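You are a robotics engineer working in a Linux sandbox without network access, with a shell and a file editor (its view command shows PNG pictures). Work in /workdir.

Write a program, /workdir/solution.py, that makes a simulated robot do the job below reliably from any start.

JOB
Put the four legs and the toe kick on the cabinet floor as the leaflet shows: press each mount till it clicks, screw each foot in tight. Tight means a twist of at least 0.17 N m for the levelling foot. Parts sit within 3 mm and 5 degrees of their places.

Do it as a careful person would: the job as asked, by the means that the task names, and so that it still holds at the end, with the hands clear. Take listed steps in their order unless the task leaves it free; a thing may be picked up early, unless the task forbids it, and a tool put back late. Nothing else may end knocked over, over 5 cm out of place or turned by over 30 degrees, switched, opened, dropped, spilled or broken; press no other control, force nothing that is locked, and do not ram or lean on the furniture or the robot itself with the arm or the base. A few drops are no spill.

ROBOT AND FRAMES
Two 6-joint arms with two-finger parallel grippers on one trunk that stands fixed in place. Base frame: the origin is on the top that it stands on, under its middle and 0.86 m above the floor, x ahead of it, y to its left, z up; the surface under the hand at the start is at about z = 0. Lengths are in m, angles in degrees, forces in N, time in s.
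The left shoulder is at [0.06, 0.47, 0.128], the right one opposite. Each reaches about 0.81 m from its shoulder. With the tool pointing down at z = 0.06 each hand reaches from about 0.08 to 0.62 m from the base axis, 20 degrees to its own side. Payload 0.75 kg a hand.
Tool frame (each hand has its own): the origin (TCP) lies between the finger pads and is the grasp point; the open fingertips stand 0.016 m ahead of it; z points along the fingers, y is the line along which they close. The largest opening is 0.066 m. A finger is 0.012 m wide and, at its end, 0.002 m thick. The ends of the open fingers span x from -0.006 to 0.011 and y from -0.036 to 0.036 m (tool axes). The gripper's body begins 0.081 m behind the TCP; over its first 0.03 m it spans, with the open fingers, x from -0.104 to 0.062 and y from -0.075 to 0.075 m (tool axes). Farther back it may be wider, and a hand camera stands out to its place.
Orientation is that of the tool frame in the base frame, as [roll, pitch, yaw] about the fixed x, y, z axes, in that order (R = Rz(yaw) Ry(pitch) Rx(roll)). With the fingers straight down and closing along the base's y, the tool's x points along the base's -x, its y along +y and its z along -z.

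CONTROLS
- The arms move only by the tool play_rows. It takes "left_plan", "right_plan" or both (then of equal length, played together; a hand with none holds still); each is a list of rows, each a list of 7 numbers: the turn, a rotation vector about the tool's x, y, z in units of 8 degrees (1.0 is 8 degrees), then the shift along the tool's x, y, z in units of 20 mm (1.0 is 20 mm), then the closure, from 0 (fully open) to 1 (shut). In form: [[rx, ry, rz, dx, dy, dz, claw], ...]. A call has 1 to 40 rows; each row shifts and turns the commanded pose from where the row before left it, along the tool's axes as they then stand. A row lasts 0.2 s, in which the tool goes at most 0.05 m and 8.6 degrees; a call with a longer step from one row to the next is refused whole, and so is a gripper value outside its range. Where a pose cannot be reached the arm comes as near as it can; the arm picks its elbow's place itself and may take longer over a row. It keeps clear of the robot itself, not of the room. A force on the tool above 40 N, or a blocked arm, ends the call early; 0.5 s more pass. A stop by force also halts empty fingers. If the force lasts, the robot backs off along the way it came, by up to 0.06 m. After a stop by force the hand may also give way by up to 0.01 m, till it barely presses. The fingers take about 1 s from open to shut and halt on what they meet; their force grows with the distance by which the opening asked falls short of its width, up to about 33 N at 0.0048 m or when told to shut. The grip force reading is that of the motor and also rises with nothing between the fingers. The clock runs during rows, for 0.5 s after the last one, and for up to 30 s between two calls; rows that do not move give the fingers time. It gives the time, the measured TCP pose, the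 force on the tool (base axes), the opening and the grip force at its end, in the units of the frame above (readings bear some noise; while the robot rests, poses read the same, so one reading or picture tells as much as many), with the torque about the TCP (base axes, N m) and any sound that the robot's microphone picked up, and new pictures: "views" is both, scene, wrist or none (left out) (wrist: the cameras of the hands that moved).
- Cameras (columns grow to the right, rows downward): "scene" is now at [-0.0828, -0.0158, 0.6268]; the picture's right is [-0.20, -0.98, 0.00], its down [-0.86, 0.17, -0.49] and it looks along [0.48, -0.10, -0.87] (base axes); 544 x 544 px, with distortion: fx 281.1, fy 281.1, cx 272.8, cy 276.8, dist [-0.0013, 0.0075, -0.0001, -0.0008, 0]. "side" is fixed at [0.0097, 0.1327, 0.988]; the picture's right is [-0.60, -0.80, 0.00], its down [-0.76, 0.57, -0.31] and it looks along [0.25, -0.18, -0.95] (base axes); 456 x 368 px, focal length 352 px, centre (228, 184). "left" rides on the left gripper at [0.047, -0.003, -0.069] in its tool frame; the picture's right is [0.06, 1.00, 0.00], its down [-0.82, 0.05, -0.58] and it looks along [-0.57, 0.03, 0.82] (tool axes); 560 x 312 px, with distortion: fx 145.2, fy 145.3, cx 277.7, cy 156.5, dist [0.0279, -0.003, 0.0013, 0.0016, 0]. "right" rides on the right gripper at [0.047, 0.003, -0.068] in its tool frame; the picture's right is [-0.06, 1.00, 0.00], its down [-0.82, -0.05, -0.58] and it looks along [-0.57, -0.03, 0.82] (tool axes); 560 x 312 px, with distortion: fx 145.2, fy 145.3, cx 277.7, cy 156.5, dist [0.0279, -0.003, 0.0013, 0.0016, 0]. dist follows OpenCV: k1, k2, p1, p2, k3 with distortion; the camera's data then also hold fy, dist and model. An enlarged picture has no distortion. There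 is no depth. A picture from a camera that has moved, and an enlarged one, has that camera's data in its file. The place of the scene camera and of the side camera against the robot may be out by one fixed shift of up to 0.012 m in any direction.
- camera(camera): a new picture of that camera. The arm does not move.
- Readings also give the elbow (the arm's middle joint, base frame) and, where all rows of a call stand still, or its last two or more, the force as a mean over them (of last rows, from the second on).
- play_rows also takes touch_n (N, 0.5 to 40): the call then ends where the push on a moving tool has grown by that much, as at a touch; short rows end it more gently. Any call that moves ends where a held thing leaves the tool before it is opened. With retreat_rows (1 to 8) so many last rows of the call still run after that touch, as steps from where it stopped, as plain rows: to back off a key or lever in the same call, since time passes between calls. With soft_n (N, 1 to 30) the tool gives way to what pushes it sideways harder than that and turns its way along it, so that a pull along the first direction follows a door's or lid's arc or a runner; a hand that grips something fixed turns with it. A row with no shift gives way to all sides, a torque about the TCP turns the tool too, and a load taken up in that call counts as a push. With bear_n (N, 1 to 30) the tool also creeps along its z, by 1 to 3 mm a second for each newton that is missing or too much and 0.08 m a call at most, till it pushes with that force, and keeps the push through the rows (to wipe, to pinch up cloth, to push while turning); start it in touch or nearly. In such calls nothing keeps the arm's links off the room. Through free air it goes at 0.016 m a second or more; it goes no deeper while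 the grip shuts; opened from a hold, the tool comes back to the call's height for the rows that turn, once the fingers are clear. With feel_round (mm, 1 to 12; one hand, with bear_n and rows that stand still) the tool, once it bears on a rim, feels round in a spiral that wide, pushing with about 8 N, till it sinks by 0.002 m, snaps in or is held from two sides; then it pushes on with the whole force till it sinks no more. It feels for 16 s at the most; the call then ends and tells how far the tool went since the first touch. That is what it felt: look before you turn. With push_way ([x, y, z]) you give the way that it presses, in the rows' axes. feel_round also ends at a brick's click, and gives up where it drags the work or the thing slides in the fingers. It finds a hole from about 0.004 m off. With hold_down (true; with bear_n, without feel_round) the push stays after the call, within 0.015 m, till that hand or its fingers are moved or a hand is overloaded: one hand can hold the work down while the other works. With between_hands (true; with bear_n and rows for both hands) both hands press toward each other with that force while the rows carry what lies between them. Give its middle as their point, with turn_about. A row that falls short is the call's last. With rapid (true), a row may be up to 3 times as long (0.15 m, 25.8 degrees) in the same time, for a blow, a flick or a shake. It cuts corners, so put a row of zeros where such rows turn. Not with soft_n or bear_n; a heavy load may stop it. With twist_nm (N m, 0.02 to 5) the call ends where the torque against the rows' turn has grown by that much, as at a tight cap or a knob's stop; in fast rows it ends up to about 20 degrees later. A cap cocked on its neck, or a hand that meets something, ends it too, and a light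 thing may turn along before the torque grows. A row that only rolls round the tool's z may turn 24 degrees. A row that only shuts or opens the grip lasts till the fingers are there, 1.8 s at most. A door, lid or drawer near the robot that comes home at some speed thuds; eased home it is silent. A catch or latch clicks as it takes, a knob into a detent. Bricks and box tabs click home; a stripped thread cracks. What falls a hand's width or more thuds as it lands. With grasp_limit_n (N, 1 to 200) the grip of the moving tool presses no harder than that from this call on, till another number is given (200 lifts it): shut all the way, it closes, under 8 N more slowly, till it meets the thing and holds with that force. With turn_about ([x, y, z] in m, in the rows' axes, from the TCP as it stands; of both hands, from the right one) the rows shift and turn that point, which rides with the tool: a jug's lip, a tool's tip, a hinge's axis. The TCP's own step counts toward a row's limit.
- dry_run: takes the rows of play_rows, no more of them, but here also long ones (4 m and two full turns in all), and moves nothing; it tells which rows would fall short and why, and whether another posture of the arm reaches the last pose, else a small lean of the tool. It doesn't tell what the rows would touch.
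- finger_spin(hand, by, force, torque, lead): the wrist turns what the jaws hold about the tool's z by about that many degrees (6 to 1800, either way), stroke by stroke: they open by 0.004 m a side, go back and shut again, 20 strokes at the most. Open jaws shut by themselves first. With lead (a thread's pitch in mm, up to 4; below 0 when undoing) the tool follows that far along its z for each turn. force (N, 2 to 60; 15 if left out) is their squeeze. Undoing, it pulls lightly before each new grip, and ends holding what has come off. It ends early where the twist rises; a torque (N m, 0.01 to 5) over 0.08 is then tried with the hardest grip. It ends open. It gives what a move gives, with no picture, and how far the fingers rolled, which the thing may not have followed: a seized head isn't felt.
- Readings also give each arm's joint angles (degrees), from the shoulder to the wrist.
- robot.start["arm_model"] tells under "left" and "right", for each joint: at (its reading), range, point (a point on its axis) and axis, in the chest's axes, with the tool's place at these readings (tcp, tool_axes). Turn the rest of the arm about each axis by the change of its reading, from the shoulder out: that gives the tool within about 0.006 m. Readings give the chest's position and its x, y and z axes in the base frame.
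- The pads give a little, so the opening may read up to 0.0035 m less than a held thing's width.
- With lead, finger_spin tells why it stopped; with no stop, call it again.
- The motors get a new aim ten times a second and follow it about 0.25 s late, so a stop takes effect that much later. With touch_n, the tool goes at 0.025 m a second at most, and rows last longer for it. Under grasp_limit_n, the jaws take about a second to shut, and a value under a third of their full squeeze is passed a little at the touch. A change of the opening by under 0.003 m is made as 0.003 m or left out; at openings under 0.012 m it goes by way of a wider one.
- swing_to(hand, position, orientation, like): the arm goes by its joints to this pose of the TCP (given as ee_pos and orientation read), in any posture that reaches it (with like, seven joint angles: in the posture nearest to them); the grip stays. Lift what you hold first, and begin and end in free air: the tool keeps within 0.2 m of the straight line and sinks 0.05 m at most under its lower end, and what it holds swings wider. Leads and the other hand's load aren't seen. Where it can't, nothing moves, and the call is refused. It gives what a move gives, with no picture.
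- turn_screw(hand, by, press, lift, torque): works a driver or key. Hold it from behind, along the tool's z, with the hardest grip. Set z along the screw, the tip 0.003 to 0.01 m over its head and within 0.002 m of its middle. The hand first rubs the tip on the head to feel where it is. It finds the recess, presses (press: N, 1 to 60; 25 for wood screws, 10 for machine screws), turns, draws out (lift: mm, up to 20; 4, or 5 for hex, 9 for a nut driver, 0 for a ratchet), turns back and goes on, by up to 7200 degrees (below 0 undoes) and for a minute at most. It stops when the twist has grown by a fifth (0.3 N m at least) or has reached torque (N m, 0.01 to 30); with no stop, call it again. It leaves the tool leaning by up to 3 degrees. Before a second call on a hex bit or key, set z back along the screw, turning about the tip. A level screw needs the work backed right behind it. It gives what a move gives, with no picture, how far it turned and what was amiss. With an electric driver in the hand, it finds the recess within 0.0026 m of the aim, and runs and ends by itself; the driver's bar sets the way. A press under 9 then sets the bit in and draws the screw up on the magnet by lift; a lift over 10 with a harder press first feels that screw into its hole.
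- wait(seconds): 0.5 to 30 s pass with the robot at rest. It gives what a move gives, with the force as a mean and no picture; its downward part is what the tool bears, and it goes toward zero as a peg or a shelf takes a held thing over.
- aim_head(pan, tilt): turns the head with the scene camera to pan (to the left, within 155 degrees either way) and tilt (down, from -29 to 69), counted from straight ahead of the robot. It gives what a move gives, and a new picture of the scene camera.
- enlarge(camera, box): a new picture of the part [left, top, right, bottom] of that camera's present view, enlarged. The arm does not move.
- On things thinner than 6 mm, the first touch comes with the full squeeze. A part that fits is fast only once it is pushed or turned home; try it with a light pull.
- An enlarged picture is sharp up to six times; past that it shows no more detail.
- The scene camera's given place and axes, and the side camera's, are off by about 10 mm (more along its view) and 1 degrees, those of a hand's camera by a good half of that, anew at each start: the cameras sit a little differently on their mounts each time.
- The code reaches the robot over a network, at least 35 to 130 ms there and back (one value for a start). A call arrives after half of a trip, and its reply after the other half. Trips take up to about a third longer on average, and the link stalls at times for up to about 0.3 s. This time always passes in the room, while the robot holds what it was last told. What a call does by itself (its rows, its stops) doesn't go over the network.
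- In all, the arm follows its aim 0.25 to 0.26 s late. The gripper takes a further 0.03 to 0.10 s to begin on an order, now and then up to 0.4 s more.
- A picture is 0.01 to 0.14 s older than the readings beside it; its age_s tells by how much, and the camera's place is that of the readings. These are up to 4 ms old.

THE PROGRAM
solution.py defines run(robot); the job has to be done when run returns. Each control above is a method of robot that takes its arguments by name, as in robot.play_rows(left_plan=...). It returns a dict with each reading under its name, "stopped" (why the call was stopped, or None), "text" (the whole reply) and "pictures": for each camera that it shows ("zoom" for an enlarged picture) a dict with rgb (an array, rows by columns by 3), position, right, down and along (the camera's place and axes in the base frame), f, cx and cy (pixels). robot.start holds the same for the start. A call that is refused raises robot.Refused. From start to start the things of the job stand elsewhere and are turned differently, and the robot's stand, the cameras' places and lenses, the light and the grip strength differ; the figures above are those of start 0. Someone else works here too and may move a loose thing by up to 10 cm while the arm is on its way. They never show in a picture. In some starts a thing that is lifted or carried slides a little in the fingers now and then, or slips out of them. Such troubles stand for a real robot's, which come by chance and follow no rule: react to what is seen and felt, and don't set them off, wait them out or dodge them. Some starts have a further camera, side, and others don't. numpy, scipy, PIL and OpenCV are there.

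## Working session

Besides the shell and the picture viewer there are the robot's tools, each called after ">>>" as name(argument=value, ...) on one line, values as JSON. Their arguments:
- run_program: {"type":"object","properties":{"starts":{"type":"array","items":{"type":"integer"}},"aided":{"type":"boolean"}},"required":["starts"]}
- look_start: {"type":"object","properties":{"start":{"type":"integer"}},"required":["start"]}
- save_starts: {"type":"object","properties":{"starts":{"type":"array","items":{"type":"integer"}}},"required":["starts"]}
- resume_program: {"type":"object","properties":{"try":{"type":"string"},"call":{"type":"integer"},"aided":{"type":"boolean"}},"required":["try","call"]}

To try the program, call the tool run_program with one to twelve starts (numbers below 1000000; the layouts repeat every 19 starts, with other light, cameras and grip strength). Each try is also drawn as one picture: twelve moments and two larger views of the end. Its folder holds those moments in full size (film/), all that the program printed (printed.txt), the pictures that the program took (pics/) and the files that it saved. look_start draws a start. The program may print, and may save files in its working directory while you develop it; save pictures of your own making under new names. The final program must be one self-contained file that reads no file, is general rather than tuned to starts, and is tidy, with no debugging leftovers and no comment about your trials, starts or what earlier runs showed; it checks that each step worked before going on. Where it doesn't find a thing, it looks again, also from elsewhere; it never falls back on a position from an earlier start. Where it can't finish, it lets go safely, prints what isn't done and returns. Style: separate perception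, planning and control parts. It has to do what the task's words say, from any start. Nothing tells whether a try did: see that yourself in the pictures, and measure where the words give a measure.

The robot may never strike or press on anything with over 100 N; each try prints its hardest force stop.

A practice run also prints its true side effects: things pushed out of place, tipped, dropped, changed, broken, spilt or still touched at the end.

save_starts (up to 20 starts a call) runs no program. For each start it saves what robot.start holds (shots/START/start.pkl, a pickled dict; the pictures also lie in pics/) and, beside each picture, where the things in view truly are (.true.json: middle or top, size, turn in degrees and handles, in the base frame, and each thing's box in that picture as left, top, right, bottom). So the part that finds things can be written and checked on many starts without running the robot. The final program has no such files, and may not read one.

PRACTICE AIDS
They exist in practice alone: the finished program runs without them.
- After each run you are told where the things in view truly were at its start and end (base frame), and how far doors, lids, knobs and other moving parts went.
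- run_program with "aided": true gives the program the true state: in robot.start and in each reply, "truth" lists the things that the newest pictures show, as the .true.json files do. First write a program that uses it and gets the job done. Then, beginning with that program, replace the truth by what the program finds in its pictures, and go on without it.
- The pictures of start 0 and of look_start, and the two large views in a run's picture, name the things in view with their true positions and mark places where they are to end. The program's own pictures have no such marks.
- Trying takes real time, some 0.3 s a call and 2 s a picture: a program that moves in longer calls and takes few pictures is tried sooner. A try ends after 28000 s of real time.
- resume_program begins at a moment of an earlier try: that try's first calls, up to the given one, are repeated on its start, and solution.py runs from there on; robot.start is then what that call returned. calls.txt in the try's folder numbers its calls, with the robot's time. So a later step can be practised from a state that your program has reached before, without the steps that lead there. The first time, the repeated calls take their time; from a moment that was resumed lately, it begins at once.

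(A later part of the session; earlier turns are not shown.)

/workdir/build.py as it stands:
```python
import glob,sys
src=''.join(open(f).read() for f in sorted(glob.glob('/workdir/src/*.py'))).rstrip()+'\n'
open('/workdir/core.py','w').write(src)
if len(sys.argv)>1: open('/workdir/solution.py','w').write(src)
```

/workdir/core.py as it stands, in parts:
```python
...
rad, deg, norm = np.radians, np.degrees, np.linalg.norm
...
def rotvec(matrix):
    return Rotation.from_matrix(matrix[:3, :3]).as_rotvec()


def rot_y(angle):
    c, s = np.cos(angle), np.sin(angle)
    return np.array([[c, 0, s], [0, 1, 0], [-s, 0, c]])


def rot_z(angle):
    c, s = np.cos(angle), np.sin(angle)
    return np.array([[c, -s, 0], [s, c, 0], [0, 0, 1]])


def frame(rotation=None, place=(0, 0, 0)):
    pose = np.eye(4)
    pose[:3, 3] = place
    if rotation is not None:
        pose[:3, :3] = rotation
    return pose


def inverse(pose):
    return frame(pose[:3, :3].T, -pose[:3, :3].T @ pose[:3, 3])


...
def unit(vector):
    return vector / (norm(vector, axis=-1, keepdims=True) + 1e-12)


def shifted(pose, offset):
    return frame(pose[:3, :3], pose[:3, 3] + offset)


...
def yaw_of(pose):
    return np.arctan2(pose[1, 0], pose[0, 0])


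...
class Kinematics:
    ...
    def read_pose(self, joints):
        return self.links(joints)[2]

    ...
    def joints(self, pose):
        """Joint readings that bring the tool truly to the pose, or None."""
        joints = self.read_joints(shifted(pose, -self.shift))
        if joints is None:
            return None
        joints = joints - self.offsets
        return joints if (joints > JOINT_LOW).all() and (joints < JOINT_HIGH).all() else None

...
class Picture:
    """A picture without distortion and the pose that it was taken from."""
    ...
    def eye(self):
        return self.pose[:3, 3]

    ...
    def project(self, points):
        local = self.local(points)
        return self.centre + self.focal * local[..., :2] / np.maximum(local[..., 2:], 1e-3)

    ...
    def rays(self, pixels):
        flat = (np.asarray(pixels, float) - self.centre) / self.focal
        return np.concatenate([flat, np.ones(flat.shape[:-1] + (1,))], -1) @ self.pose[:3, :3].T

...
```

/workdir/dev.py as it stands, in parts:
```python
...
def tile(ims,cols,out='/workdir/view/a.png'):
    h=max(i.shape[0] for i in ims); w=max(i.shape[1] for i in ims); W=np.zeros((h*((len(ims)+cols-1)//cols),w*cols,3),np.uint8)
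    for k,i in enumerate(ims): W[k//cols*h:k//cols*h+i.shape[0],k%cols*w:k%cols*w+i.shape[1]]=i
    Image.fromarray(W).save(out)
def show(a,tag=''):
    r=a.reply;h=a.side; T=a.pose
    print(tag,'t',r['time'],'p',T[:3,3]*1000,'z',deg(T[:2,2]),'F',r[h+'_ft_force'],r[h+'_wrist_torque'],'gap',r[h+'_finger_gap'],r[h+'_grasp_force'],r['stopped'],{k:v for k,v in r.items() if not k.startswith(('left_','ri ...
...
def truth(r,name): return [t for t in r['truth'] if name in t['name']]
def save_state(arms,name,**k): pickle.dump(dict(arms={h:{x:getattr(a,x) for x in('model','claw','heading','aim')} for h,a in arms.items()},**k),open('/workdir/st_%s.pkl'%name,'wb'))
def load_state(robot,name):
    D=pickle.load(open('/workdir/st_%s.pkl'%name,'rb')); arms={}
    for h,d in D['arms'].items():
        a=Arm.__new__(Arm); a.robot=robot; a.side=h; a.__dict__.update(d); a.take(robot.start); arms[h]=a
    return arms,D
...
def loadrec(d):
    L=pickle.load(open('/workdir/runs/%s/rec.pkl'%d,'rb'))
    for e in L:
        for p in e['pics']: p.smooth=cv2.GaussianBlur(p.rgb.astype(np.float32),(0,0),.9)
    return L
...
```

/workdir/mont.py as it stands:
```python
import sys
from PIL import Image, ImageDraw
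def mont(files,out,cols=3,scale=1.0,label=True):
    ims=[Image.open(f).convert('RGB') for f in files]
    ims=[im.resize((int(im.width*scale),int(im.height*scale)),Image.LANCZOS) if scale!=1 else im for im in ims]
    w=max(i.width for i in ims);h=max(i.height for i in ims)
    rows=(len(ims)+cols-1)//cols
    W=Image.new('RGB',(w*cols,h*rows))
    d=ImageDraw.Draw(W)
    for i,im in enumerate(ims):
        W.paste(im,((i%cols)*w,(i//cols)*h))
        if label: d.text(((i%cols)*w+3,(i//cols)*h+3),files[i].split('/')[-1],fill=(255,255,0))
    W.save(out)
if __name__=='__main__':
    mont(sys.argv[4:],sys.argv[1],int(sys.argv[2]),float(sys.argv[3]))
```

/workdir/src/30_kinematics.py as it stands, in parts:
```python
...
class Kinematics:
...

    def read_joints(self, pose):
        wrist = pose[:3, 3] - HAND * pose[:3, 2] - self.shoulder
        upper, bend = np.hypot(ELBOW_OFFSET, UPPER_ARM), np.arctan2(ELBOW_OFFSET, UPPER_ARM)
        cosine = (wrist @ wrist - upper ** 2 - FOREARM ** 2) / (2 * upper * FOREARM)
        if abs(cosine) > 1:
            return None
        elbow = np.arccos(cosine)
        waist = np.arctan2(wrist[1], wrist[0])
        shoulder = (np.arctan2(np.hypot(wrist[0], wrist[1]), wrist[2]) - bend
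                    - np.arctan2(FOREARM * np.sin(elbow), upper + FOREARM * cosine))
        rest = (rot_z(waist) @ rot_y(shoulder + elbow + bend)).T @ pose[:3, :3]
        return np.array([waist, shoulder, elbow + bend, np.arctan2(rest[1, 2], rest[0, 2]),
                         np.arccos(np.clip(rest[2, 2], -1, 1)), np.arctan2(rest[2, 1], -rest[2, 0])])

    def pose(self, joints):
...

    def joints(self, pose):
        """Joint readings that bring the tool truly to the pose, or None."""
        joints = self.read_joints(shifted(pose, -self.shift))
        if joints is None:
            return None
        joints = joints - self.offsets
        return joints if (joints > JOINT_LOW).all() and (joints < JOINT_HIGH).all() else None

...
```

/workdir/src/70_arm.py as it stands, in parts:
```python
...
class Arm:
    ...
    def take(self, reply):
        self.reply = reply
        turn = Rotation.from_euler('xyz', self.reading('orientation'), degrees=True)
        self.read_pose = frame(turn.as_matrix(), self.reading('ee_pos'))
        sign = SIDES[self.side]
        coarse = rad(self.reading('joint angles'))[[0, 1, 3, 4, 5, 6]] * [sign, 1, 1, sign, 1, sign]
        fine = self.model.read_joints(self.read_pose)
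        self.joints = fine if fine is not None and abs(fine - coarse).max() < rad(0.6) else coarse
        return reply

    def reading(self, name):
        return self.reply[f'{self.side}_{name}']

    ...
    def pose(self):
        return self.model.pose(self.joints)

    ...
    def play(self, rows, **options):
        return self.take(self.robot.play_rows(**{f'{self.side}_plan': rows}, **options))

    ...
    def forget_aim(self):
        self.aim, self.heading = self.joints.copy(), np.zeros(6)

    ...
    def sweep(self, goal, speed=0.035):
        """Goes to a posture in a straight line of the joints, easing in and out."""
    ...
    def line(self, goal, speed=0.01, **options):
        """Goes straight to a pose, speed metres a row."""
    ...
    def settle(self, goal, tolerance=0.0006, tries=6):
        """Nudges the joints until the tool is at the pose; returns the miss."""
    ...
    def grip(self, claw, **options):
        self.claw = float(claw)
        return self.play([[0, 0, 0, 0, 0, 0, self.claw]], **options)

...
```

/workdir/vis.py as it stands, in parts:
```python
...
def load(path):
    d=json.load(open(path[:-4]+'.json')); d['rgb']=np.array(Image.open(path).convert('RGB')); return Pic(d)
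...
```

View /workdir/view/a.png

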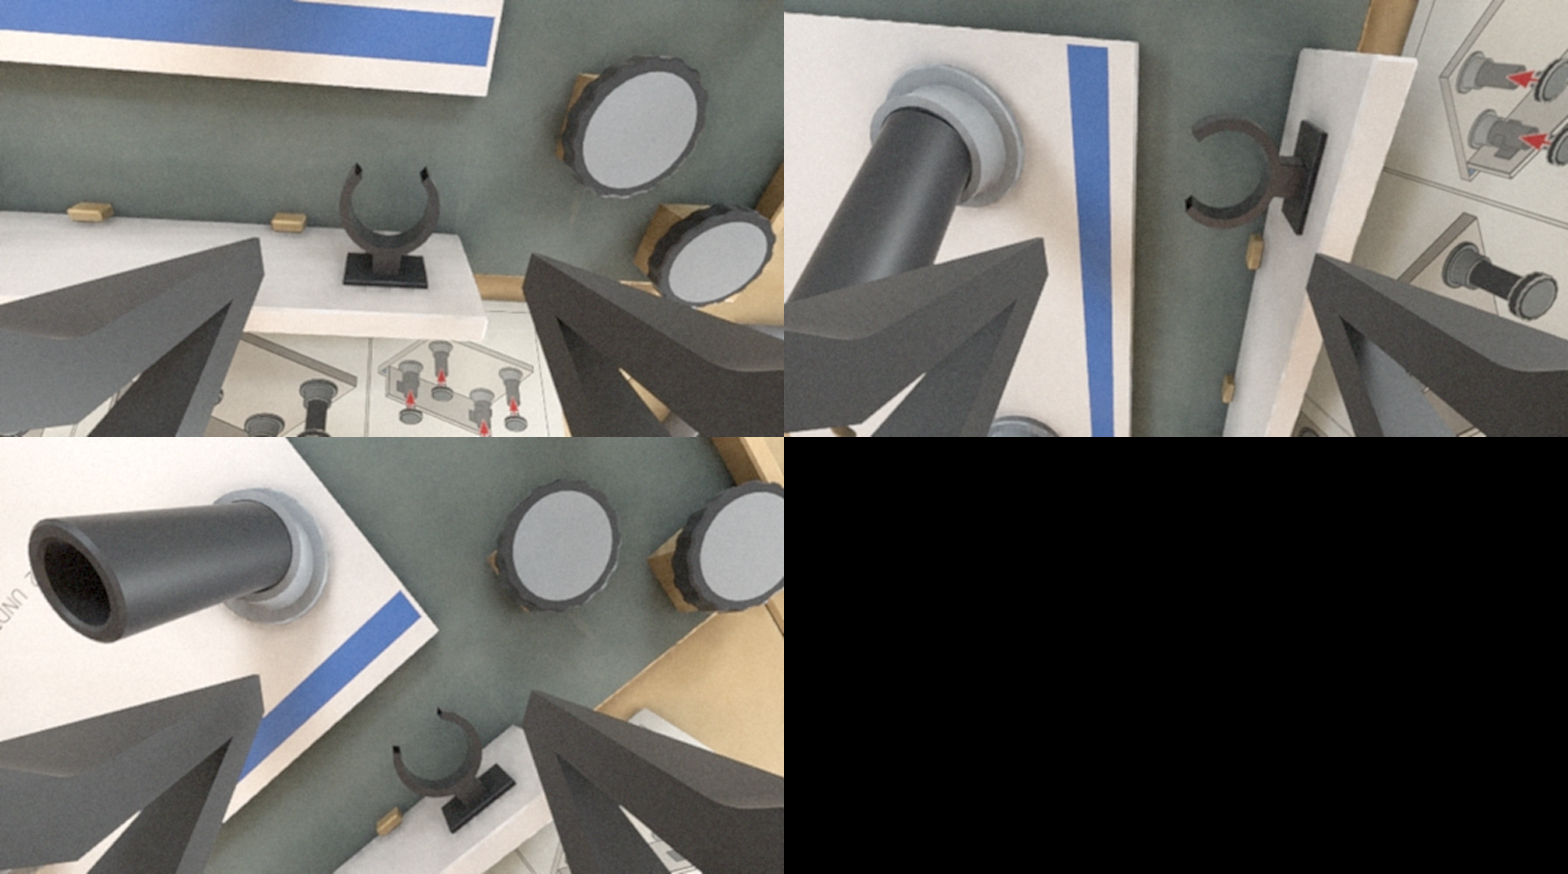

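```bash
cd /workdir; cat > t1.py <<'E'
from dev import *
L=loadrec('018_start11')
P=[e['pics'][1] for e in L if e['tag']=='kick']
def tri(*obs):
    A=np.zeros((3,3));b=np.zeros(3);R=[]
    for k,u,v in obs:
        d=unit(P[k].rays(np.array([(u+.5)/1.4-.5,(v+.5)/1.4-.5]))); M=np.eye(3)-np.outer(d,d); A+=M;b+=M@P[k].eye;R.append((M,P[k].eye))
    x=np.linalg.solve(A,b); return x*1000,[round(norm(M@(x-e))*1000,1) for M,e in R]
print('top near',tri((0,487,319),(1,589,55)))
print('top far',tri((0,485,338),(1,632,58)))
print('bottom',tri((0,460,237),(1,519,48),(2,513,289)))
print('tip1',tri((0,358,168),(1,406,205),(2,396,313)))
print('tip2',tri((0,424,172),(1,412,128),(2,440,275)))
print('plate',tri((0,427,286),(1,543,133),(2,515,345)))
print('plate',tri((0,344,283),(1,524,234),(2,453,396)))
ims=[]
for p,(u,v) in zip(P,[(280,160),(330,115),(320,240)]):
    im=(255*(p.rgb/255.)**.5).astype(np.uint8)[max(v-65,0):v+65,u-65:u+65]; ims.append(cv2.resize(im,None,fx=4,fy=4,interpolation=cv2.INTER_CUBIC))
tile(ims,3)
E
python t1.py
```

```text
top near (array([478.46, 198.39,  95.84]), [np.float64(0.4), np.float64(0.4)])
top far (array([488.89, 199.06,  95.43]), [np.float64(0.6), np.float64(0.6)])
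bottom (array([479.15, 198.7 ,  18.8 ]), [np.float64(0.6), np.float64(0.3), np.float64(0.8)])
tip1 (array([435.82, 146.32,  63.  ]), [np.float64(1.0), np.float64(0.9), np.float64(0.5)])
tip2 (array([436.67, 172.37,  57.63]), [np.float64(0.4), np.float64(0.3), np.float64(0.6)])
plate (array([478.52, 176.82,  74.41]), [np.float64(0.4), np.float64(0.4), np.float64(0.2)])
plate (array([481.08, 141.29,  71.79]), [np.float64(1.0), np.float64(1.5), np.float64(0.5)])
```

View /workdir/view/a.png

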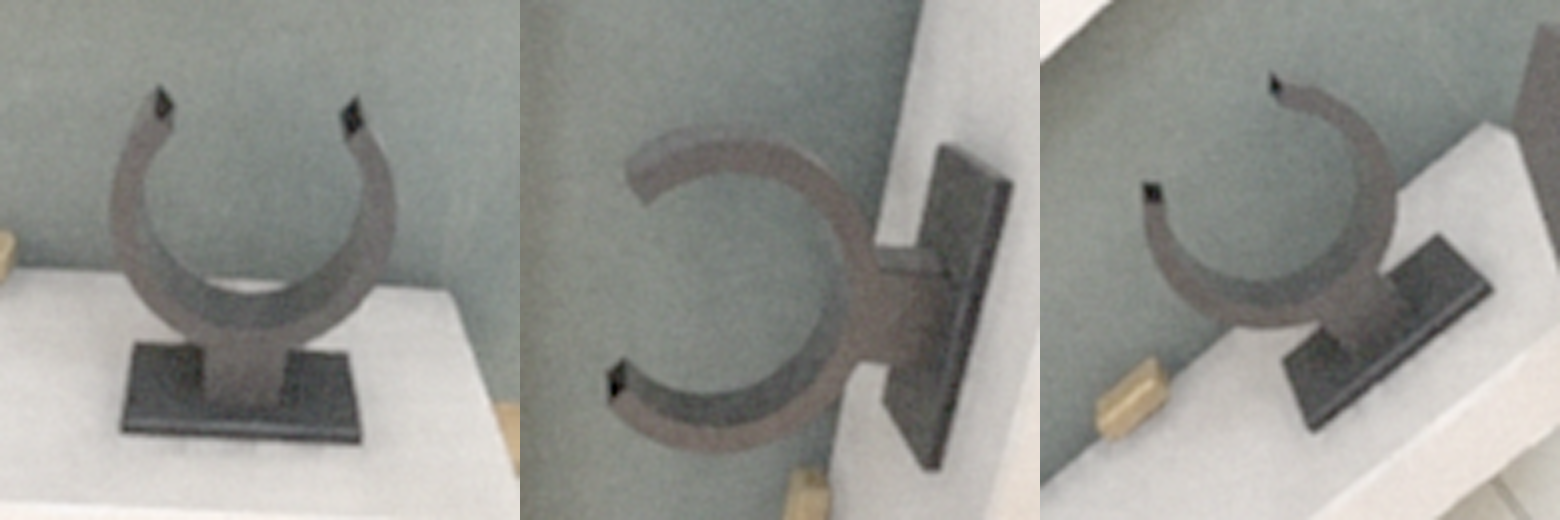

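```bash
cd /workdir; ls runs/017_start11 runs/016_start11; cat runs/017_start11/*.py 2>/dev/null | head -50; tail -n 12 runs/017_start11/log.txt | cut -c1-260; tail -n 3 runs/017_start11/calls.txt | cut -c1-200; python -c "
import pickle
D=pickle.load(open('st_f2.pkl','rb')); print(D.keys(), D['Tp'], D['arms']['right']['aim'], D['arms']['left']['aim'])"
```

```text
runs/016_start11:
calls.txt
film
film.png
log.txt
pics
printed.txt
solution.py

runs/017_start11:
calls.txt
film
film.png
log.txt
pics
printed.txt
solution.py
import sys; sys.path.insert(0,'/workdir')
from dev import *
def run(robot):
    A,D=load_state(robot,'f2'); a=A['right']; Tp=D['Tp']; rec=Rec(); a.take(robot.wait(seconds=.5)); out=open('log.txt','w'); a.forget_aim()
    def state(tag):
        r=robot.camera(camera='right'); H=apply(Tp,PANEL.HOLES[2])
        n=lambda k:[(t['centre'][2],t['yaw']) for t in truth(r,k) if norm(np.array(t['centre'][:2])-H[:2])<.03]
        f,t=n('foot'),n('tube')
        print(tag,'q6 %.0f lag %.2f'%(deg(a.joints[5]),deg(a.aim-a.joints)[5]),'tz',a.reading('wrist_torque')[2],'F',a.reply.get('right_mean force'),'p',a.pose[:3,3]*1000,f,t,n('mount'),truth(r,'panel')[0]['yaw'],'rel',(f[0][1]-t[0][1])%360 if f and t else '',a.reply.get('heard',''),file=out,flush=True)
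    def roll(d,step=20):
        n=int(np.ceil(abs(d)/step)); a.play([[0,0,float(d/n/8),0,0,0,a.claw]]*n+[[0,0,0,0,0,0,a.claw]]*2); a.aim[5]+=rad(d)
    a.grip(0); a.settle(frame(a.pose[:3,:3],[.215,-.0445,.139])); 
    for F,step in (([0,0,-28],20),([0,0,-28],20),([0,-5,-25],20)):
        a.grip(0); roll(-150-deg(a.joints[5])); a.grip(1); F=np.array(F,float); a.push(F); state('load %s'%F)
        for i in range(12): roll(25,step); state('turn')
        a.push(-F)
turn q6 -126 lag 0.59 tz 0.12 F [-2.2, 7.24, 17.17] p [212.81 -47.6  137.66] [(0.115, -103.0)] [(0.078, -42.0)] [(0.041, -123.0)] -89.0 rel 299.0 
turn q6 -100 lag 0.14 tz 0.13 F [-2.05, 5.84, 15.88] p [213.51 -47.6  137.47] [(0.115, -129.0)] [(0.078, -67.0)] [(0.041, -124.0)] -89.0 rel 298.0 
turn q6 -76 lag 0.43 tz 0.15 F [-0.68, 9.86, 19.86] p [213.72 -48.59 137.88] [(0.115, -154.0)] [(0.079, -92.0)] [(0.041, -125.0)] -89.0 rel 298.0 
turn q6 -51 lag 0.47 tz 0.19 F [-0.3, 9.25, 19.05] p [213.52 -48.8  137.37] [(0.115, -179.0)] [(0.079, -106.0)] [(0.041, -127.0)] -89.0 rel 287.0 
turn q6 -26 lag 0.44 tz 0.18 F [0.01, 10.18, 18.66] p [213.52 -48.7  136.77] [(0.115, 156.0)] [(0.079, -131.0)] [(0.041, -129.0)] -90.0 rel 287.0 
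turn q6 -0 lag 0.22 tz 0.17 F [-0.89, 6.49, 16.39] p [214.12 -49.2  136.37] [(0.115, 131.0)] [(0.079, -156.0)] [(0.041, -133.0)] -91.0 rel 287.0 
turn q6 25 lag 0.29 tz 0.19 F [-1.79, 5.68, 15.86] p [214.02 -49.   136.07] [(0.115, 106.0)] [(0.079, 179.0)] [(0.041, -135.0)] -91.0 rel 287.0 
turn q6 50 lag 0.40 tz 0.15 F [0.26, 11.06, 17.77] p [213.62 -48.71 136.06] [(0.115, 81.0)] [(0.079, 154.0)] [(0.041, -137.0)] -91.0 rel 287.0 
turn q6 75 lag 0.13 tz 0.15 F [1.2, 10.75, 16.75] p [216.41 -49.1  135.68] [(0.114, 56.0)] [(0.078, 128.0)] [(0.041, -138.0)] -91.0 rel 288.0 
turn q6 100 lag 0.20 tz 0.11 F [-1.0, 6.55, 16.18] p [216.62 -50.2  135.79] [(0.114, 30.0)] [(0.078, 103.0)] [(0.041, -138.0)] -91.0 rel 287.0 
turn q6 125 lag 0.32 tz 0.13 F [-0.56, 6.83, 18.23] p [215.72 -51.1  135.78] [(0.115, 5.0)] [(0.078, 78.0)] [(0.041, -139.0)] -91.0 rel 287.0 
turn q6 149 lag 0.55 tz 0.11 F [-1.24, 7.21, 19.13] p [214.13 -51.71 135.77] [(0.115, -20.0)] [(0.079, 53.0)] [(0.041, -140.0)] -91.0 rel 287.0 
387 442.1 s play_rows
388 442.2 s camera
389 444.2 s play_rows
dict_keys(['arms', 'Tp', 'G']) [[ 6.123234e-17  1.000000e+00  0.000000e+00  2.910000e-01]
 [-1.000000e+00  6.123234e-17  0.000000e+00  6.000000e-02]
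 [ 0.000000e+00  0.000000e+00  1.000000e+00  3.200000e-02]
 [ 0.000000e+00  0.000000e+00  0.000000e+00  1.000000e+00]] [1.22343217 0.35512144 1.41003475 0.02586428 1.4058551  0.40678921] [-0.25156938 -0.57278625  1.91722849 -0.02245661  1.79155453  0.03283781]
```

```bash
cd /workdir; cat > solution.py <<'E'
import sys; sys.path.insert(0,'/workdir')
from dev import *
def holdpose(c,az,p,z=.098,back=.004):
    R=rot_z(rad(az))@rot_y(rad(90+p)); return frame(R,np.r_[c[:2],z]-R[:,2]*back)
def run(robot):
    A,D=load_state(robot,'f2'); a=A['right']; b=A['left']; Tp=D['Tp']; sys.stdout=open('log.txt','w',buffering=1)
    a.take(robot.wait(seconds=.5)); a.forget_aim(); b.take(a.reply)
    def roll(d,step=20):
        n=int(np.ceil(abs(d)/step)); a.play([[0,0,float(d/n/8),0,0,0,a.claw]]*n+[[0,0,0,0,0,0,a.claw]]*2); a.aim[5]+=rad(d)
    a.grip(0); a.settle(frame(a.pose[:3,:3],[.2145,-.0485,.138])); c=a.pose[:3,3]
    H=holdpose(c,-73,15); b.sweep(b.model.joints(shifted(H,-H[:3,2]*.09+[0,0,.06]))); show(b)
    def dry(H):
        T0=b.model.read_pose(b.aim); T1=b.model.read_pose(b.model.joints(H)); d=inverse(T0)@T1
        r=robot.dry_run(left_plan=[[float(x) for x in (*deg(rotvec(d))/8,*d[:3,3]/.02,0)]]); return r['text'][:230].replace('\n',' | ')
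    for q6 in (145,90,50,0,-50,-100,-145):
        roll(q6-deg(a.joints[5])); print('q6',q6,'x az',deg(yaw_of(a.pose)))
        for p in (0,10,20,30,40): print('  ',p,dry(holdpose(c,-73,p)))
    roll(145-deg(a.joints[5]))
    save_state(A,'h0',Tp=Tp,c=c)
E
```

```text
(no output)
```

>>> resume_program(try="017_start11", call=389, aided=true)

```text
start 11: the program crashed; ended at 453 s after 8 calls; force stops 1, the hardest at 40 N; side effects: none; picture: runs/019_start11/film.png
truly, at the start (base frame, m): cabinet floor panel middle [0.291, 0.06, 0.023], turned -90.0 degrees; leg tube middle [0.297, 0.234, 0.054], turned -9.0 degrees; leg tube middle [0.364, -0.138, 0.054], turned -1.0 degrees; leg tube middle [0.342, 0.32, 0.054], turned -77.0 degrees; leg tube middle [0.402, -0.204, 0.054], turned -52.0 degrees; toe kick middle [0.462, 0.06, 0.054], turned -90.0 degrees; leg mount middle [0.171, 0.257, 0.034], turned -13.0 degrees; levelling foot middle [0.419, 0.257, 0.032], turned -90.0 degrees; leg mount middle [0.203, -0.137, 0.035], turned -90.0 degrees; levelling foot middle [0.419, -0.137, 0.032], turned -90.0 degrees; leg mount middle [0.257, 0.318, 0.035], turned -90.0 degrees; levelling foot middle [0.473, 0.318, 0.032], turned -90.0 degrees; leg mount middle [0.191, -0.257, 0.024], turned -153.0 degrees; levelling foot middle [0.473, -0.198, 0.032], turned -90.0 degrees; plinth legs kit board middle [0.335, 0.06, 0.018], turned -90.0 degrees; plinth legs leaflet middle [0.621, 0.054, 0.133], turned -90.0 degrees
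truly, at the end (base frame, m): cabinet floor panel middle [0.297, 0.05, 0.023], turned -91.0 degrees; leg tube middle [0.297, 0.234, 0.054], turned -9.0 degrees; leg tube middle [0.216, -0.049, 0.078], turned 53.0 degrees; leg tube middle [0.342, 0.32, 0.054], turned -77.0 degrees; leg tube middle [0.402, -0.204, 0.054], turned -52.0 degrees; toe kick middle [0.463, 0.06, 0.054], turned -90.0 degrees; leg mount middle [0.171, 0.257, 0.034], turned -13.0 degrees; levelling foot middle [0.419, 0.257, 0.032], turned -90.0 degrees; leg mount middle [0.216, -0.049, 0.041], turned -140.0 degrees; levelling foot middle [0.216, -0.049, 0.114], turned -20.0 degrees; leg mount middle [0.257, 0.318, 0.035], turned -90.0 degrees; levelling foot middle [0.473, 0.318, 0.032], turned -90.0 degrees; leg mount middle [0.191, -0.259, 0.024], turned -152.0 degrees; levelling foot middle [0.473, -0.198, 0.032], turned -90.0 degrees; plinth legs kit board middle [0.335, 0.06, 0.018], turned -90.0 degrees; bored cabinet door middle [0.325, 0.65, 0.01], turned -90.0 degrees
Traceback (most recent call last):
  File "solution.py", line 11, in run
    H=holdpose(c,-73,15); b.sweep(b.model.joints(shifted(H,-H[:3,2]*.09+[0,0,.06]))); show(b)
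                          ~~~~~~~^^^^^^^^^^^^^^^^^^^^^^^^^^^^^^^^^^^^^^^^^^^^^^^^^^^
  File "/workdir/core.py", line 526, in sweep
    way = norm(self.model.read_pose(goal)[:3, 3] - self.read_pose[:3, 3])
               ~~~~~~~~~~~~~~~~~~~~^^^^^^
  File "/workdir/core.py", line 278, in read_pose
    return self.links(joints)[2]
           ~~~~~~~~~~^^^^^^^^
  File "/workdir/core.py", line 270, in links
    upper = rot_z(joints[0]) @ rot_y(joints[1])
                  ~~~~~~^^^
TypeError: 'NoneType' object is not subscriptable
```

```bash
cd /workdir; python - <<'E'
import re
s=open('src/30_kinematics.py').read()
s=s.replace("""    def read_joints(self, pose):
""","""    def read_joints(self, pose, twist=0.0):
        \"\"\"Joints for a pose as read, with the forearm's twist as near to the given one as can be.\"\"\"
""")
s=s.replace("""        return np.array([waist, shoulder, elbow + bend, np.arctan2(rest[1, 2], rest[0, 2]),
                         np.arccos(np.clip(rest[2, 2], -1, 1)), np.arctan2(rest[2, 1], -rest[2, 0])])
""","""        flip = 1 if rest[0, 2] * np.cos(twist) + rest[1, 2] * np.sin(twist) >= 0 else -1
        return np.array([waist, shoulder, elbow + bend, np.arctan2(flip * rest[1, 2], flip * rest[0, 2]),
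                         flip * np.arccos(np.clip(rest[2, 2], -1, 1)),
                         np.arctan2(flip * rest[2, 1], -flip * rest[2, 0])])
""")
s=s.replace("""    def joints(self, pose):
""","""    def joints(self, pose, twist=0.0):
""").replace("self.read_joints(shifted(pose, -self.shift))","self.read_joints(shifted(pose, -self.shift), twist)")
open('src/30_kinematics.py','w').write(s)
s=open('src/70_arm.py').read()
s=s.replace("fine = self.model.read_joints(self.read_pose)","fine = self.model.read_joints(self.read_pose, coarse[3])")
open('src/70_arm.py','w').write(s)
E
python build.py; python - <<'E'
import sys; sys.path.insert(0,'/workdir')
from dev import *
from solution import holdpose
D=pickle.load(open('/workdir/st_f2.pkl','rb')); m=D['arms']['left']['model']
print(deg(m.offsets))
for p in (0,10,15,20,30,40):
    H=holdpose(np.array([.2145,-.0485]),-73,p); print(p,deg(m.joints(H)),deg(m.joints(shifted(H,-H[:3,2]*.09+[0,0,.06]))))
print(pickle.load(open('/workdir/shots/0/start.pkl','rb'))['arm_model']['left'])
E
```

```text
[-0.11 -0.16 -0.   -0.43 -1.28  0.73]
0 [-73.15  29.07 122.79   0.13 -60.42  -0.59] [-73.25   7.85 142.26   0.02 -58.67  -0.52]
10 [-73.15  23.32 122.39   0.07 -44.26  -0.52] [-73.24  -1.49 139.08  -0.14 -36.15  -0.34]
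15 [-73.15  20.97 121.34   0.02 -35.87  -0.47] [-73.23  -4.64 136.17  -0.31 -25.08  -0.15]
20 [-73.14  19.06 119.76  -0.07 -27.37  -0.38] [-73.22  -6.69 132.51  -0.72 -14.37   0.27]
30 [-73.13  16.67 115.1   -0.61 -10.32   0.17] [-73.2   -7.73 123.32   3.74   5.86  -4.18]
40 [-73.12  16.3  108.63   2.33   6.53  -2.77] [-73.17  -5.31 112.11   0.96  24.65  -1.4 ]
{'at': [63.38, 36.83, 0.0, 35.41, 0.05, 109.22, 62.92], 'range': [[-175.0, 175.0], [-104.0, 70.0], [0.0, 0.0], [2.0, 178.0], [-175.0, 175.0], [-105.0, 126.0], [-175.0, 175.0]], 'point': [[0.06, 0.47, -0.048], [0.06, 0.47, 0.0], [0.06, 0.47, 0.0], [0.1619, 0.2666, 0.2045], [0.2473, 0.0963, 0.2655], [0.2899, 0.0112, 0.296], [0.2887, 0.0136, 0.1913]], 'axis': [[0.0, 0.0, -1.0], [0.894, 0.448, 0.0], [0.0, 0.0, 0.0], [0.894, 0.448, 0.0], [-0.4267, 0.8514, -0.3051], [0.8941, 0.4478, -0.0008], [0.0121, -0.0224, 0.9997]], 'slides': [False, False, False, False, False, False, False], 'tcp': [0.2876, 0.0157, 0.0963], 'tool_axes': [[-0.9999, 0.0074, 0.0115], [0.0076, 0.9997, 0.0223], [-0.0113, 0.0224, -0.9997]]}
```

>>> resume_program(try="017_start11", call=389, aided=true)

```text
start 11: the program ran to its end; ended at 477 s after 52 calls; force stops 0; side effects: none; picture: runs/020_start11/film.png
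truly, at the start (base frame, m): cabinet floor panel middle [0.291, 0.06, 0.023], turned -90.0 degrees; leg tube middle [0.297, 0.234, 0.054], turned -9.0 degrees; leg tube middle [0.364, -0.138, 0.054], turned -1.0 degrees; leg tube middle [0.342, 0.32, 0.054], turned -77.0 degrees; leg tube middle [0.402, -0.204, 0.054], turned -52.0 degrees; toe kick middle [0.462, 0.06, 0.054], turned -90.0 degrees; leg mount middle [0.171, 0.257, 0.034], turned -13.0 degrees; levelling foot middle [0.419, 0.257, 0.032], turned -90.0 degrees; leg mount middle [0.203, -0.137, 0.035], turned -90.0 degrees; levelling foot middle [0.419, -0.137, 0.032], turned -90.0 degrees; leg mount middle [0.257, 0.318, 0.035], turned -90.0 degrees; levelling foot middle [0.473, 0.318, 0.032], turned -90.0 degrees; leg mount middle [0.191, -0.257, 0.024], turned -153.0 degrees; levelling foot middle [0.473, -0.198, 0.032], turned -90.0 degrees; plinth legs kit board middle [0.335, 0.06, 0.018], turned -90.0 degrees; plinth legs leaflet middle [0.621, 0.054, 0.133], turned -90.0 degrees
truly, at the end (base frame, m): cabinet floor panel middle [0.297, 0.05, 0.023], turned -91.0 degrees; leg tube middle [0.297, 0.234, 0.054], turned -9.0 degrees; leg tube middle [0.216, -0.049, 0.078], turned 53.0 degrees; leg tube middle [0.342, 0.32, 0.054], turned -77.0 degrees; leg tube middle [0.402, -0.204, 0.054], turned -52.0 degrees; toe kick middle [0.463, 0.06, 0.054], turned -90.0 degrees; leg mount middle [0.171, 0.257, 0.034], turned -13.0 degrees; levelling foot middle [0.419, 0.257, 0.032], turned -90.0 degrees; leg mount middle [0.216, -0.049, 0.041], turned -140.0 degrees; levelling foot middle [0.216, -0.049, 0.114], turned -20.0 degrees; leg mount middle [0.257, 0.318, 0.035], turned -90.0 degrees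; levelling foot middle [0.473, 0.318, 0.032], turned -90.0 degrees; leg mount middle [0.191, -0.259, 0.024], turned -152.0 degrees; levelling foot middle [0.473, -0.198, 0.032], turned -90.0 degrees; plinth legs kit board middle [0.335, 0.06, 0.018], turned -90.0 degrees; plinth legs leaflet middle [0.621, 0.054, 0.133], turned -90.0 degrees
```

```bash
cd /workdir; cut -c1-250 runs/020_start11/log.txt; tail -n 1 runs/020_start11/calls.txt
```

```text
 t 458.1 p [189.44  38.97 171.29] z [ 16.05 -52.52] F [-0.2, -1.2, 3.2] [0.15, 0.05, -0.02] gap 0.066 0.1 None {'stops so far': '1, the hardest at 40 N'}
q6 145 x az 102.45438265815952
   0 every row is in reach
   10 every row is in reach
   20 every row is in reach
   30 every row is in reach
   40 left hand would fall short: row 1 (row 1: the arm would meet the other arm; short by 0.019 m and 4.0 degrees; no clear posture reaches the last pose from here; it does with the tool turned by [-8.0, -10.0, 8.0] degrees about the b
q6 90 x az 157.46940623097836
   0 every row is in reach
   10 every row is in reach
   20 every row is in reach
   30 every row is in reach
   40 left hand would fall short: row 1 (row 1: the arm would meet the other arm; short by 0.019 m and 4.0 degrees; no clear posture reaches the last pose from here; it does with the tool turned by [-8.0, -10.0, 8.0] degrees about the b
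q6 50 x az -162.83013870774525
   0 every row is in reach
   10 every row is in reach
   20 every row is in reach
   30 every row is in reach
   40 left hand would fall short: row 1 (row 1: the arm would meet the other arm; short by 0.019 m and 4.0 degrees; no clear posture reaches the last pose from here; it does with the tool turned by [-8.0, -10.0, 8.0] degrees about the b
q6 0 x az -112.44525119197411
   0 every row is in reach
   10 every row is in reach
   20 every row is in reach
   30 every row is in reach
   40 left hand would fall short: row 1 (row 1: the arm would meet the other arm; short by 0.019 m and 4.0 degrees; no clear posture reaches the last pose from here; it does with the tool turned by [-8.0, -10.0, 8.0] degrees about the b
q6 -50 x az -62.543374558699874
   0 every row is in reach
   10 every row is in reach
   20 every row is in reach
   30 every row is in reach
   40 left hand would fall short: row 1 (row 1: the arm would meet the other arm; short by 0.019 m and 4.0 degrees; no clear posture reaches the last pose from here; it does with the tool turned by [-8.0, -10.0, 8.0] degrees about the b
q6 -100 x az -12.426153113080645
   0 every row is in reach
   10 every row is in reach
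   20 every row is in reach
   30 every row is in reach
   40 left hand would fall short: row 1 (row 1: the arm would meet the other arm; short by 0.019 m and 4.0 degrees; no clear posture reaches the last pose from here; it does with the tool turned by [-8.0, -10.0, 8.0] degrees about the b
q6 -145 x az 32.3638660862068
   0 every row is in reach
   10 every row is in reach
   20 every row is in reach
   30 every row is in reach
   40 left hand would fall short: row 1 (row 1: the arm would meet the other arm; short by 0.019 m and 4.0 degrees; no clear posture reaches the last pose from here; it does with the tool turned by [-8.0, -10.0, 8.0] degrees about the b
441 477.0 s play_rows
```

```bash
cd /workdir; cat >> dev.py <<'E'
def holdpose(c,az,p,z=.098,back=.004):
    R=rot_z(rad(az))@rot_y(rad(90+p)); return frame(R,np.r_[c[:2],z]-R[:,2]*back)
def snap(robot,p,name,w=110,cam='scene'):
    d=robot.camera(camera=cam)['pictures'][cam]; u,v=Picture(d).project(np.array(p)); n=d['rgb'].shape
    u=int(np.clip(u-w/2,0,n[1]-w-1)); v=int(np.clip(v-w/2,0,n[0]-w-1))
    z=robot.enlarge(camera=cam,box=[u,v,u+w,v+w])['pictures']['zoom']; Image.fromarray((255*(z['rgb']/255.)**.6).astype(np.uint8)).save(name+'.png')
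E
cat > solution.py <<'E'
import sys; sys.path.insert(0,'/workdir')
from dev import *
def run(robot):
    A,D=load_state(robot,'h0'); a=A['right']; b=A['left']; Tp=D['Tp']; sys.stdout=open('log.txt','w',buffering=1); c=np.array([.216,-.049,.1])
    def roll(d,step=20):
        n=int(np.ceil(abs(d)/step)); a.play([[0,0,float(d/n/8),0,0,0,a.claw]]*n+[[0,0,0,0,0,0,a.claw]]*2); a.aim[5]+=rad(d)
    def state(tag):
        r=robot.camera(camera='scene')
        n=lambda k:[(t['centre'][2],t['yaw']) for t in truth(r,k) if norm(np.array(t['centre'][:2])-c[:2])<.03]
        f,t=n('foot'),n('tube'); b.take(a.reply)
        print(tag,'q6 %.1f lag %.2f'%(deg(a.joints[5]),deg(a.aim-a.joints)[5]),'T',a.reading('wrist_torque'),'F',a.reply.get('right_mean force'),'bT',b.reading('wrist_torque'),f,t,'rel',(f[0][1]-t[0][1])%360 if f and t else '',a.reply.get('heard',''),a.reply['stopped'] or '')
    roll(120-deg(a.joints[5]))
    for i in range(4): roll(5,5); state('free')
    roll(120-deg(a.joints[5]))
    H=holdpose(c,-73,15); P=shifted(H,-H[:3,2]*.04); b.line(shifted(H,-H[:3,2]*.07)); b.line(P); b.settle(P); show(b,'pre'); b.line(H,.005); b.settle(H); show(b,'at')
    snap(robot,[.216,-.02,.16],'a',170)
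    b.grip(1); show(b,'grip'); a.grip(1); state('grip'); snap(robot,[.216,-.02,.13],'b',110); save_state(A,'h1',Tp=Tp,c=c); print('saved',a.reply['time'])
    for k in range(4):
        for i in range(9):
            roll(5,5); state('turn')
            if a.reply['stopped']: return
        a.grip(0); roll(120-deg(a.joints[5])); state('back'); a.grip(1)
E
```

```text
(no output)
```

>>> resume_program(try="020_start11", call=441, aided=true)

```text
start 11: the program ran to its end; ended at 577 s after 117 calls; force stops 0; side effects: plinth leg2 is still touched; plinth foot2 is still touched; picture: runs/021_start11/film.png
truly, at the start (base frame, m): cabinet floor panel middle [0.291, 0.06, 0.023], turned -90.0 degrees; leg tube middle [0.297, 0.234, 0.054], turned -9.0 degrees; leg tube middle [0.364, -0.138, 0.054], turned -1.0 degrees; leg tube middle [0.342, 0.32, 0.054], turned -77.0 degrees; leg tube middle [0.402, -0.204, 0.054], turned -52.0 degrees; toe kick middle [0.462, 0.06, 0.054], turned -90.0 degrees; leg mount middle [0.171, 0.257, 0.034], turned -13.0 degrees; levelling foot middle [0.419, 0.257, 0.032], turned -90.0 degrees; leg mount middle [0.203, -0.137, 0.035], turned -90.0 degrees; levelling foot middle [0.419, -0.137, 0.032], turned -90.0 degrees; leg mount middle [0.257, 0.318, 0.035], turned -90.0 degrees; levelling foot middle [0.473, 0.318, 0.032], turned -90.0 degrees; leg mount middle [0.191, -0.257, 0.024], turned -153.0 degrees; levelling foot middle [0.473, -0.198, 0.032], turned -90.0 degrees; plinth legs kit board middle [0.335, 0.06, 0.018], turned -90.0 degrees; plinth legs leaflet middle [0.621, 0.054, 0.133], turned -90.0 degrees
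truly, at the end (base frame, m): cabinet floor panel middle [0.308, 0.036, 0.023], turned -96.0 degrees; leg tube middle [0.297, 0.234, 0.054], turned -9.0 degrees; leg tube middle [0.218, -0.055, 0.079], turned -96.0 degrees; leg tube middle [0.342, 0.32, 0.054], turned -77.0 degrees; leg tube middle [0.402, -0.204, 0.054], turned -52.0 degrees; toe kick middle [0.463, 0.06, 0.054], turned -90.0 degrees; leg mount middle [0.171, 0.257, 0.034], turned -13.0 degrees; levelling foot middle [0.419, 0.257, 0.032], turned -90.0 degrees; leg mount middle [0.218, -0.056, 0.041], turned -151.0 degrees; levelling foot middle [0.217, -0.055, 0.116], turned -168.0 degrees; leg mount middle [0.257, 0.318, 0.035], turned -90.0 degrees; levelling foot middle [0.473, 0.318, 0.032], turned -90.0 degrees; leg mount middle [0.191, -0.26, 0.024], turned -152.0 degrees; levelling foot middle [0.473, -0.198, 0.032], turned -90.0 degrees; plinth legs kit board middle [0.335, 0.06, 0.018], turned -90.0 degrees; plinth legs leaflet middle [0.621, 0.054, 0.133], turned -90.0 degrees
```

```bash
cd /workdir; cut -c1-200 runs/021_start11/log.txt; cd runs/021_start11; python ../../mont.py /workdir/view/a.png 2 1.2 a.png b.png
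```

```text
free q6 124.9 lag 0.27 T [-0.03, 0.04, 0.05] F [1.11, 3.19, 1.49] bT [0.09, -0.03, -0.01] [(0.114, -20.0)] [(0.078, 53.0)] rel 287.0  
free q6 130.1 lag 0.09 T [0.09, 0.0, 0.08] F [0.79, 1.76, 0.6] bT [0.05, 0.01, 0.01] [(0.114, -20.0)] [(0.078, 53.0)] rel 287.0  
free q6 135.0 lag 0.11 T [0.12, 0.02, 0.09] F [0.79, 1.54, 0.63] bT [0.06, 0.0, 0.03] [(0.114, -20.0)] [(0.078, 53.0)] rel 287.0  
free q6 140.2 lag -0.05 T [0.09, 0.01, 0.04] F [-0.39, -2.58, -0.7] bT [0.08, -0.01, 0.0] [(0.114, -20.0)] [(0.078, 53.0)] rel 287.0  
pre t 492.8 p [203.83  -8.26 108.96] z [ 16.   -52.94] F [1.6, -5.1, -5.3] [-0.07, -0.01, -0.03] gap 0.066 0.0 None {'stops so far': '1, the hardest at 40 N'}
at t 500.3 p [214.77 -44.9   99.46] z [ 16.27 -52.85] F [-0.2, -1.1, -6.2] [-0.13, -0.09, -0.07] gap 0.066 0.2 None {'stops so far': '1, the hardest at 40 N'}
grip t 506.3 p [221.79 -43.35 101.07] z [ 17.07 -52.71] F [-0.2, 0.1, -4.9] [-0.19, -0.14, -0.07] gap 0.0355 33.5 None {'stops so far': '1, the hardest at 40 N'}
grip q6 119.6 lag 0.30 T [0.45, -0.24, 0.29] F [-0.77, -1.78, 0.72] bT [-0.06, 0.0, -0.35] [(0.116, -21.0)] [(0.079, 52.0)] rel 287.0  
saved 508.1
turn q6 122.6 lag 2.32 T [0.11, -0.05, 1.38] F [1.34, -0.26, 1.72] bT [-0.43, 0.25, -1.08] [(0.116, -21.0)] [(0.08, 51.0)] rel 288.0  
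turn q6 127.3 lag 2.68 T [-0.1, -0.05, 1.63] F [2.36, 4.36, 2.86] bT [-0.44, 0.27, -1.24] [(0.116, -22.0)] [(0.08, 51.0)] rel 287.0  
turn q6 132.2 lag 2.75 T [0.07, -0.04, 1.48] F [-0.11, -0.04, -0.31] bT [-0.29, 0.28, -1.12] [(0.116, -22.0)] [(0.08, 50.0)] rel 288.0  
turn q6 137.3 lag 2.69 T [0.14, -0.08, 1.37] F [-0.76, 1.43, -0.07] bT [-0.26, 0.37, -1.05] [(0.116, -23.0)] [(0.08, 50.0)] rel 287.0  
turn q6 140.9 lag 4.08 T [-0.16, 0.36, 2.19] F [2.18, 5.43, 3.81] bT [-0.72, -0.05, -1.68] [(0.116, -23.0)] [(0.08, 50.0)] rel 287.0  
turn q6 147.7 lag 2.23 T [-0.06, 0.59, 1.34] F [0.26, 0.46, 2.28] bT [-0.59, -0.22, -1.06] [(0.116, -28.0)] [(0.08, 44.0)] rel 288.0  
turn q6 151.4 lag 3.55 T [0.22, 0.82, 1.76] F [1.3, -0.14, 4.65] bT [-0.89, -0.2, -1.38] [(0.117, -32.0)] [(0.081, 40.0)] rel 288.0  
turn q6 157.2 lag 2.77 T [0.02, 0.77, 1.24] F [0.79, -2.09, 3.82] bT [-0.54, -0.2, -0.99] [(0.117, -38.0)] [(0.081, 35.0)] rel 287.0  
turn q6 162.9 lag 2.01 T [-0.02, 0.74, 1.06] F [1.63, -0.35, 5.46] bT [-0.48, -0.17, -0.85] [(0.116, -43.0)] [(0.08, 30.0)] rel 287.0  
back q6 122.5 lag -0.62 T [0.02, 0.05, -0.2] F [-0.4, 1.63, 3.02] bT [-0.19, 0.08, -0.03] [(0.116, -42.0)] [(0.08, 30.0)] rel 288.0  
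turn q6 125.6 lag 1.26 T [-0.29, 0.1, 0.57] F [1.59, 3.51, 6.27] bT [-0.2, 0.09, -0.4] [(0.116, -45.0)] [(0.08, 28.0)] rel 287.0  
turn q6 130.7 lag 1.12 T [-0.2, 0.11, 0.56] F [0.71, 1.42, 3.98] bT [-0.09, 0.01, -0.39] [(0.116, -50.0)] [(0.08, 23.0)] rel 287.0  
turn q6 135.6 lag 1.29 T [-0.17, 0.14, 0.61] F [1.38, 2.48, 4.49] bT [-0.14, 0.03, -0.42] [(0.116, -55.0)] [(0.08, 18.0)] rel 287.0  
turn q6 140.3 lag 1.55 T [-0.19, 0.09, 0.69] F [1.63, 2.4, 4.5] bT [-0.1, 0.04, -0.57] [(0.116, -59.0)] [(0.079, 13.0)] rel 288.0  
turn q6 145.5 lag 1.34 T [-0.2, 0.17, 0.66] F [1.81, 2.34, 4.45] bT [-0.11, 0.01, -0.51] [(0.116, -65.0)] [(0.079, 8.0)] rel 287.0  
turn q6 150.5 lag 1.36 T [-0.08, -0.08, 0.7] F [0.61, 0.06, 2.68] bT [-0.07, 0.02, -0.55] [(0.116, -70.0)] [(0.079, 3.0)] rel 287.0  
turn q6 155.4 lag 1.49 T [-0.09, -0.07, 0.69] F [0.93, -0.58, 2.91] bT [-0.03, -0.02, -0.52] [(0.116, -74.0)] [(0.079, -2.0)] rel 288.0  
turn q6 160.5 lag 1.33 T [-0.07, 0.0, 0.6] F [1.44, 0.83, 3.29] bT [-0.06, -0.04, -0.4] [(0.116, -80.0)] [(0.079, -7.0)] rel 287.0  
turn q6 165.6 lag 1.25 T [-0.12, 0.17, 0.67] F [1.23, -1.17, 3.78] bT [-0.11, -0.14, -0.46] [(0.116, -85.0)] [(0.079, -12.0)] rel 287.0  
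back q6 121.9 lag -0.63 T [-0.05, 0.06, -0.11] F [-0.03, -0.88, 1.32] bT [0.11, -0.03, -0.07] [(0.116, -84.0)] [(0.08, -12.0)] rel 288.0  
turn q6 125.0 lag 1.23 T [-0.31, 0.15, 0.64] F [0.17, -1.1, 4.52] bT [-0.14, 0.03, -0.41] [(0.116, -87.0)] [(0.08, -15.0)] rel 288.0  
turn q6 130.0 lag 1.24 T [-0.05, 0.14, 0.7] F [-0.38, -3.66, 1.95] bT [-0.06, 0.0, -0.57] [(0.116, -92.0)] [(0.08, -19.0)] rel 287.0  
turn q6 135.2 lag 1.08 T [-0.04, 0.14, 0.71] F [0.16, -1.6, 2.56] bT [-0.08, -0.04, -0.59] [(0.116, -97.0)] [(0.08, -25.0)] rel 288.0  
turn q6 140.3 lag 0.99 T [-0.03, 0.13, 0.63] F [0.34, -1.6, 2.73] bT [-0.09, -0.02, -0.52] [(0.116, -102.0)] [(0.08, -30.0)] rel 288.0  
turn q6 145.4 lag 0.82 T [-0.04, 0.17, 0.48] F [-0.14, -1.77, 2.78] bT [-0.01, -0.15, -0.39] [(0.116, -107.0)] [(0.08, -35.0)] rel 288.0  
turn q6 150.2 lag 1.11 T [-0.06, 0.13, 0.5] F [-0.03, -1.72, 2.17] bT [-0.07, -0.1, -0.44] [(0.116, -112.0)] [(0.08, -40.0)] rel 288.0  
turn q6 154.9 lag 1.39 T [-0.05, 0.13, 0.75] F [0.3, -2.31, 2.89] bT [-0.08, -0.03, -0.67] [(0.116, -117.0)] [(0.08, -44.0)] rel 287.0  
turn q6 159.4 lag 1.82 T [0.03, -0.02, 0.83] F [1.11, -0.96, 2.92] bT [-0.06, -0.01, -0.68] [(0.116, -121.0)] [(0.08, -49.0)] rel 288.0  
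turn q6 164.6 lag 1.69 T [-0.04, 0.15, 0.85] F [1.78, -0.76, 4.24] bT [-0.13, -0.15, -0.66] [(0.116, -126.0)] [(0.079, -54.0)] rel 288.0  
back q6 122.1 lag -0.39 T [-0.07, 0.1, -0.09] F [-0.62, -2.12, 1.0] bT [0.2, -0.01, -0.08] [(0.116, -126.0)] [(0.08, -54.0)] rel 288.0  
turn q6 125.3 lag 1.38 T [0.1, 0.02, 0.64] F [-1.18, -5.87, 0.57] bT [0.03, 0.13, -0.43] [(0.116, -129.0)] [(0.08, -56.0)] rel 287.0  
turn q6 130.8 lag 0.89 T [0.1, 0.1, 0.57] F [-0.43, -4.55, 1.27] bT [0.04, 0.04, -0.41] [(0.116, -134.0)] [(0.08, -62.0)] rel 288.0  
turn q6 136.0 lag 0.71 T [0.05, 0.05, 0.56] F [-1.06, -5.99, 0.31] bT [0.03, -0.01, -0.44] [(0.116, -140.0)] [(0.08, -67.0)] rel 287.0  
turn q6 140.7 lag 0.96 T [0.09, 0.08, 0.59] F [-1.07, -6.42, -0.07] bT [0.05, -0.02, -0.46] [(0.116, -144.0)] [(0.08, -72.0)] rel 288.0  
turn q6 145.3 lag 1.40 T [0.15, -0.15, 0.75] F [-1.54, -8.16, -0.21] bT [0.04, 0.02, -0.56] [(0.116, -149.0)] [(0.08, -76.0)] rel 287.0  
turn q6 150.5 lag 1.17 T [0.02, -0.01, 0.73] F [0.15, -4.51, 1.3] bT [-0.05, -0.03, -0.52] [(0.116, -154.0)] [(0.08, -81.0)] rel 287.0  
turn q6 155.2 lag 1.46 T [0.1, -0.1, 0.71] F [0.06, -4.09, 0.2] bT [0.01, -0.03, -0.59] [(0.116, -159.0)] [(0.08, -86.0)] rel 287.0  
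turn q6 159.8 lag 1.87 T [0.09, 0.09, 0.82] F [0.56, -4.56, 2.17] bT [-0.11, -0.09, -0.63] [(0.116, -163.0)] [(0.08, -91.0)] rel 288.0  
turn q6 165.3 lag 1.34 T [0.12, 0.41, 0.82] F [2.49, -2.07, 4.69] bT [-0.28, -0.22, -0.62] [(0.115, -169.0)] [(0.079, -96.0)] rel 287.0  
back q6 121.9 lag -0.53 T [0.13, -0.02, -0.14] F [-0.27, -3.47, -0.17] bT [0.16, -0.04, -0.04] [(0.116, -169.0)] [(0.079, -96.0)] rel 287.0  
```

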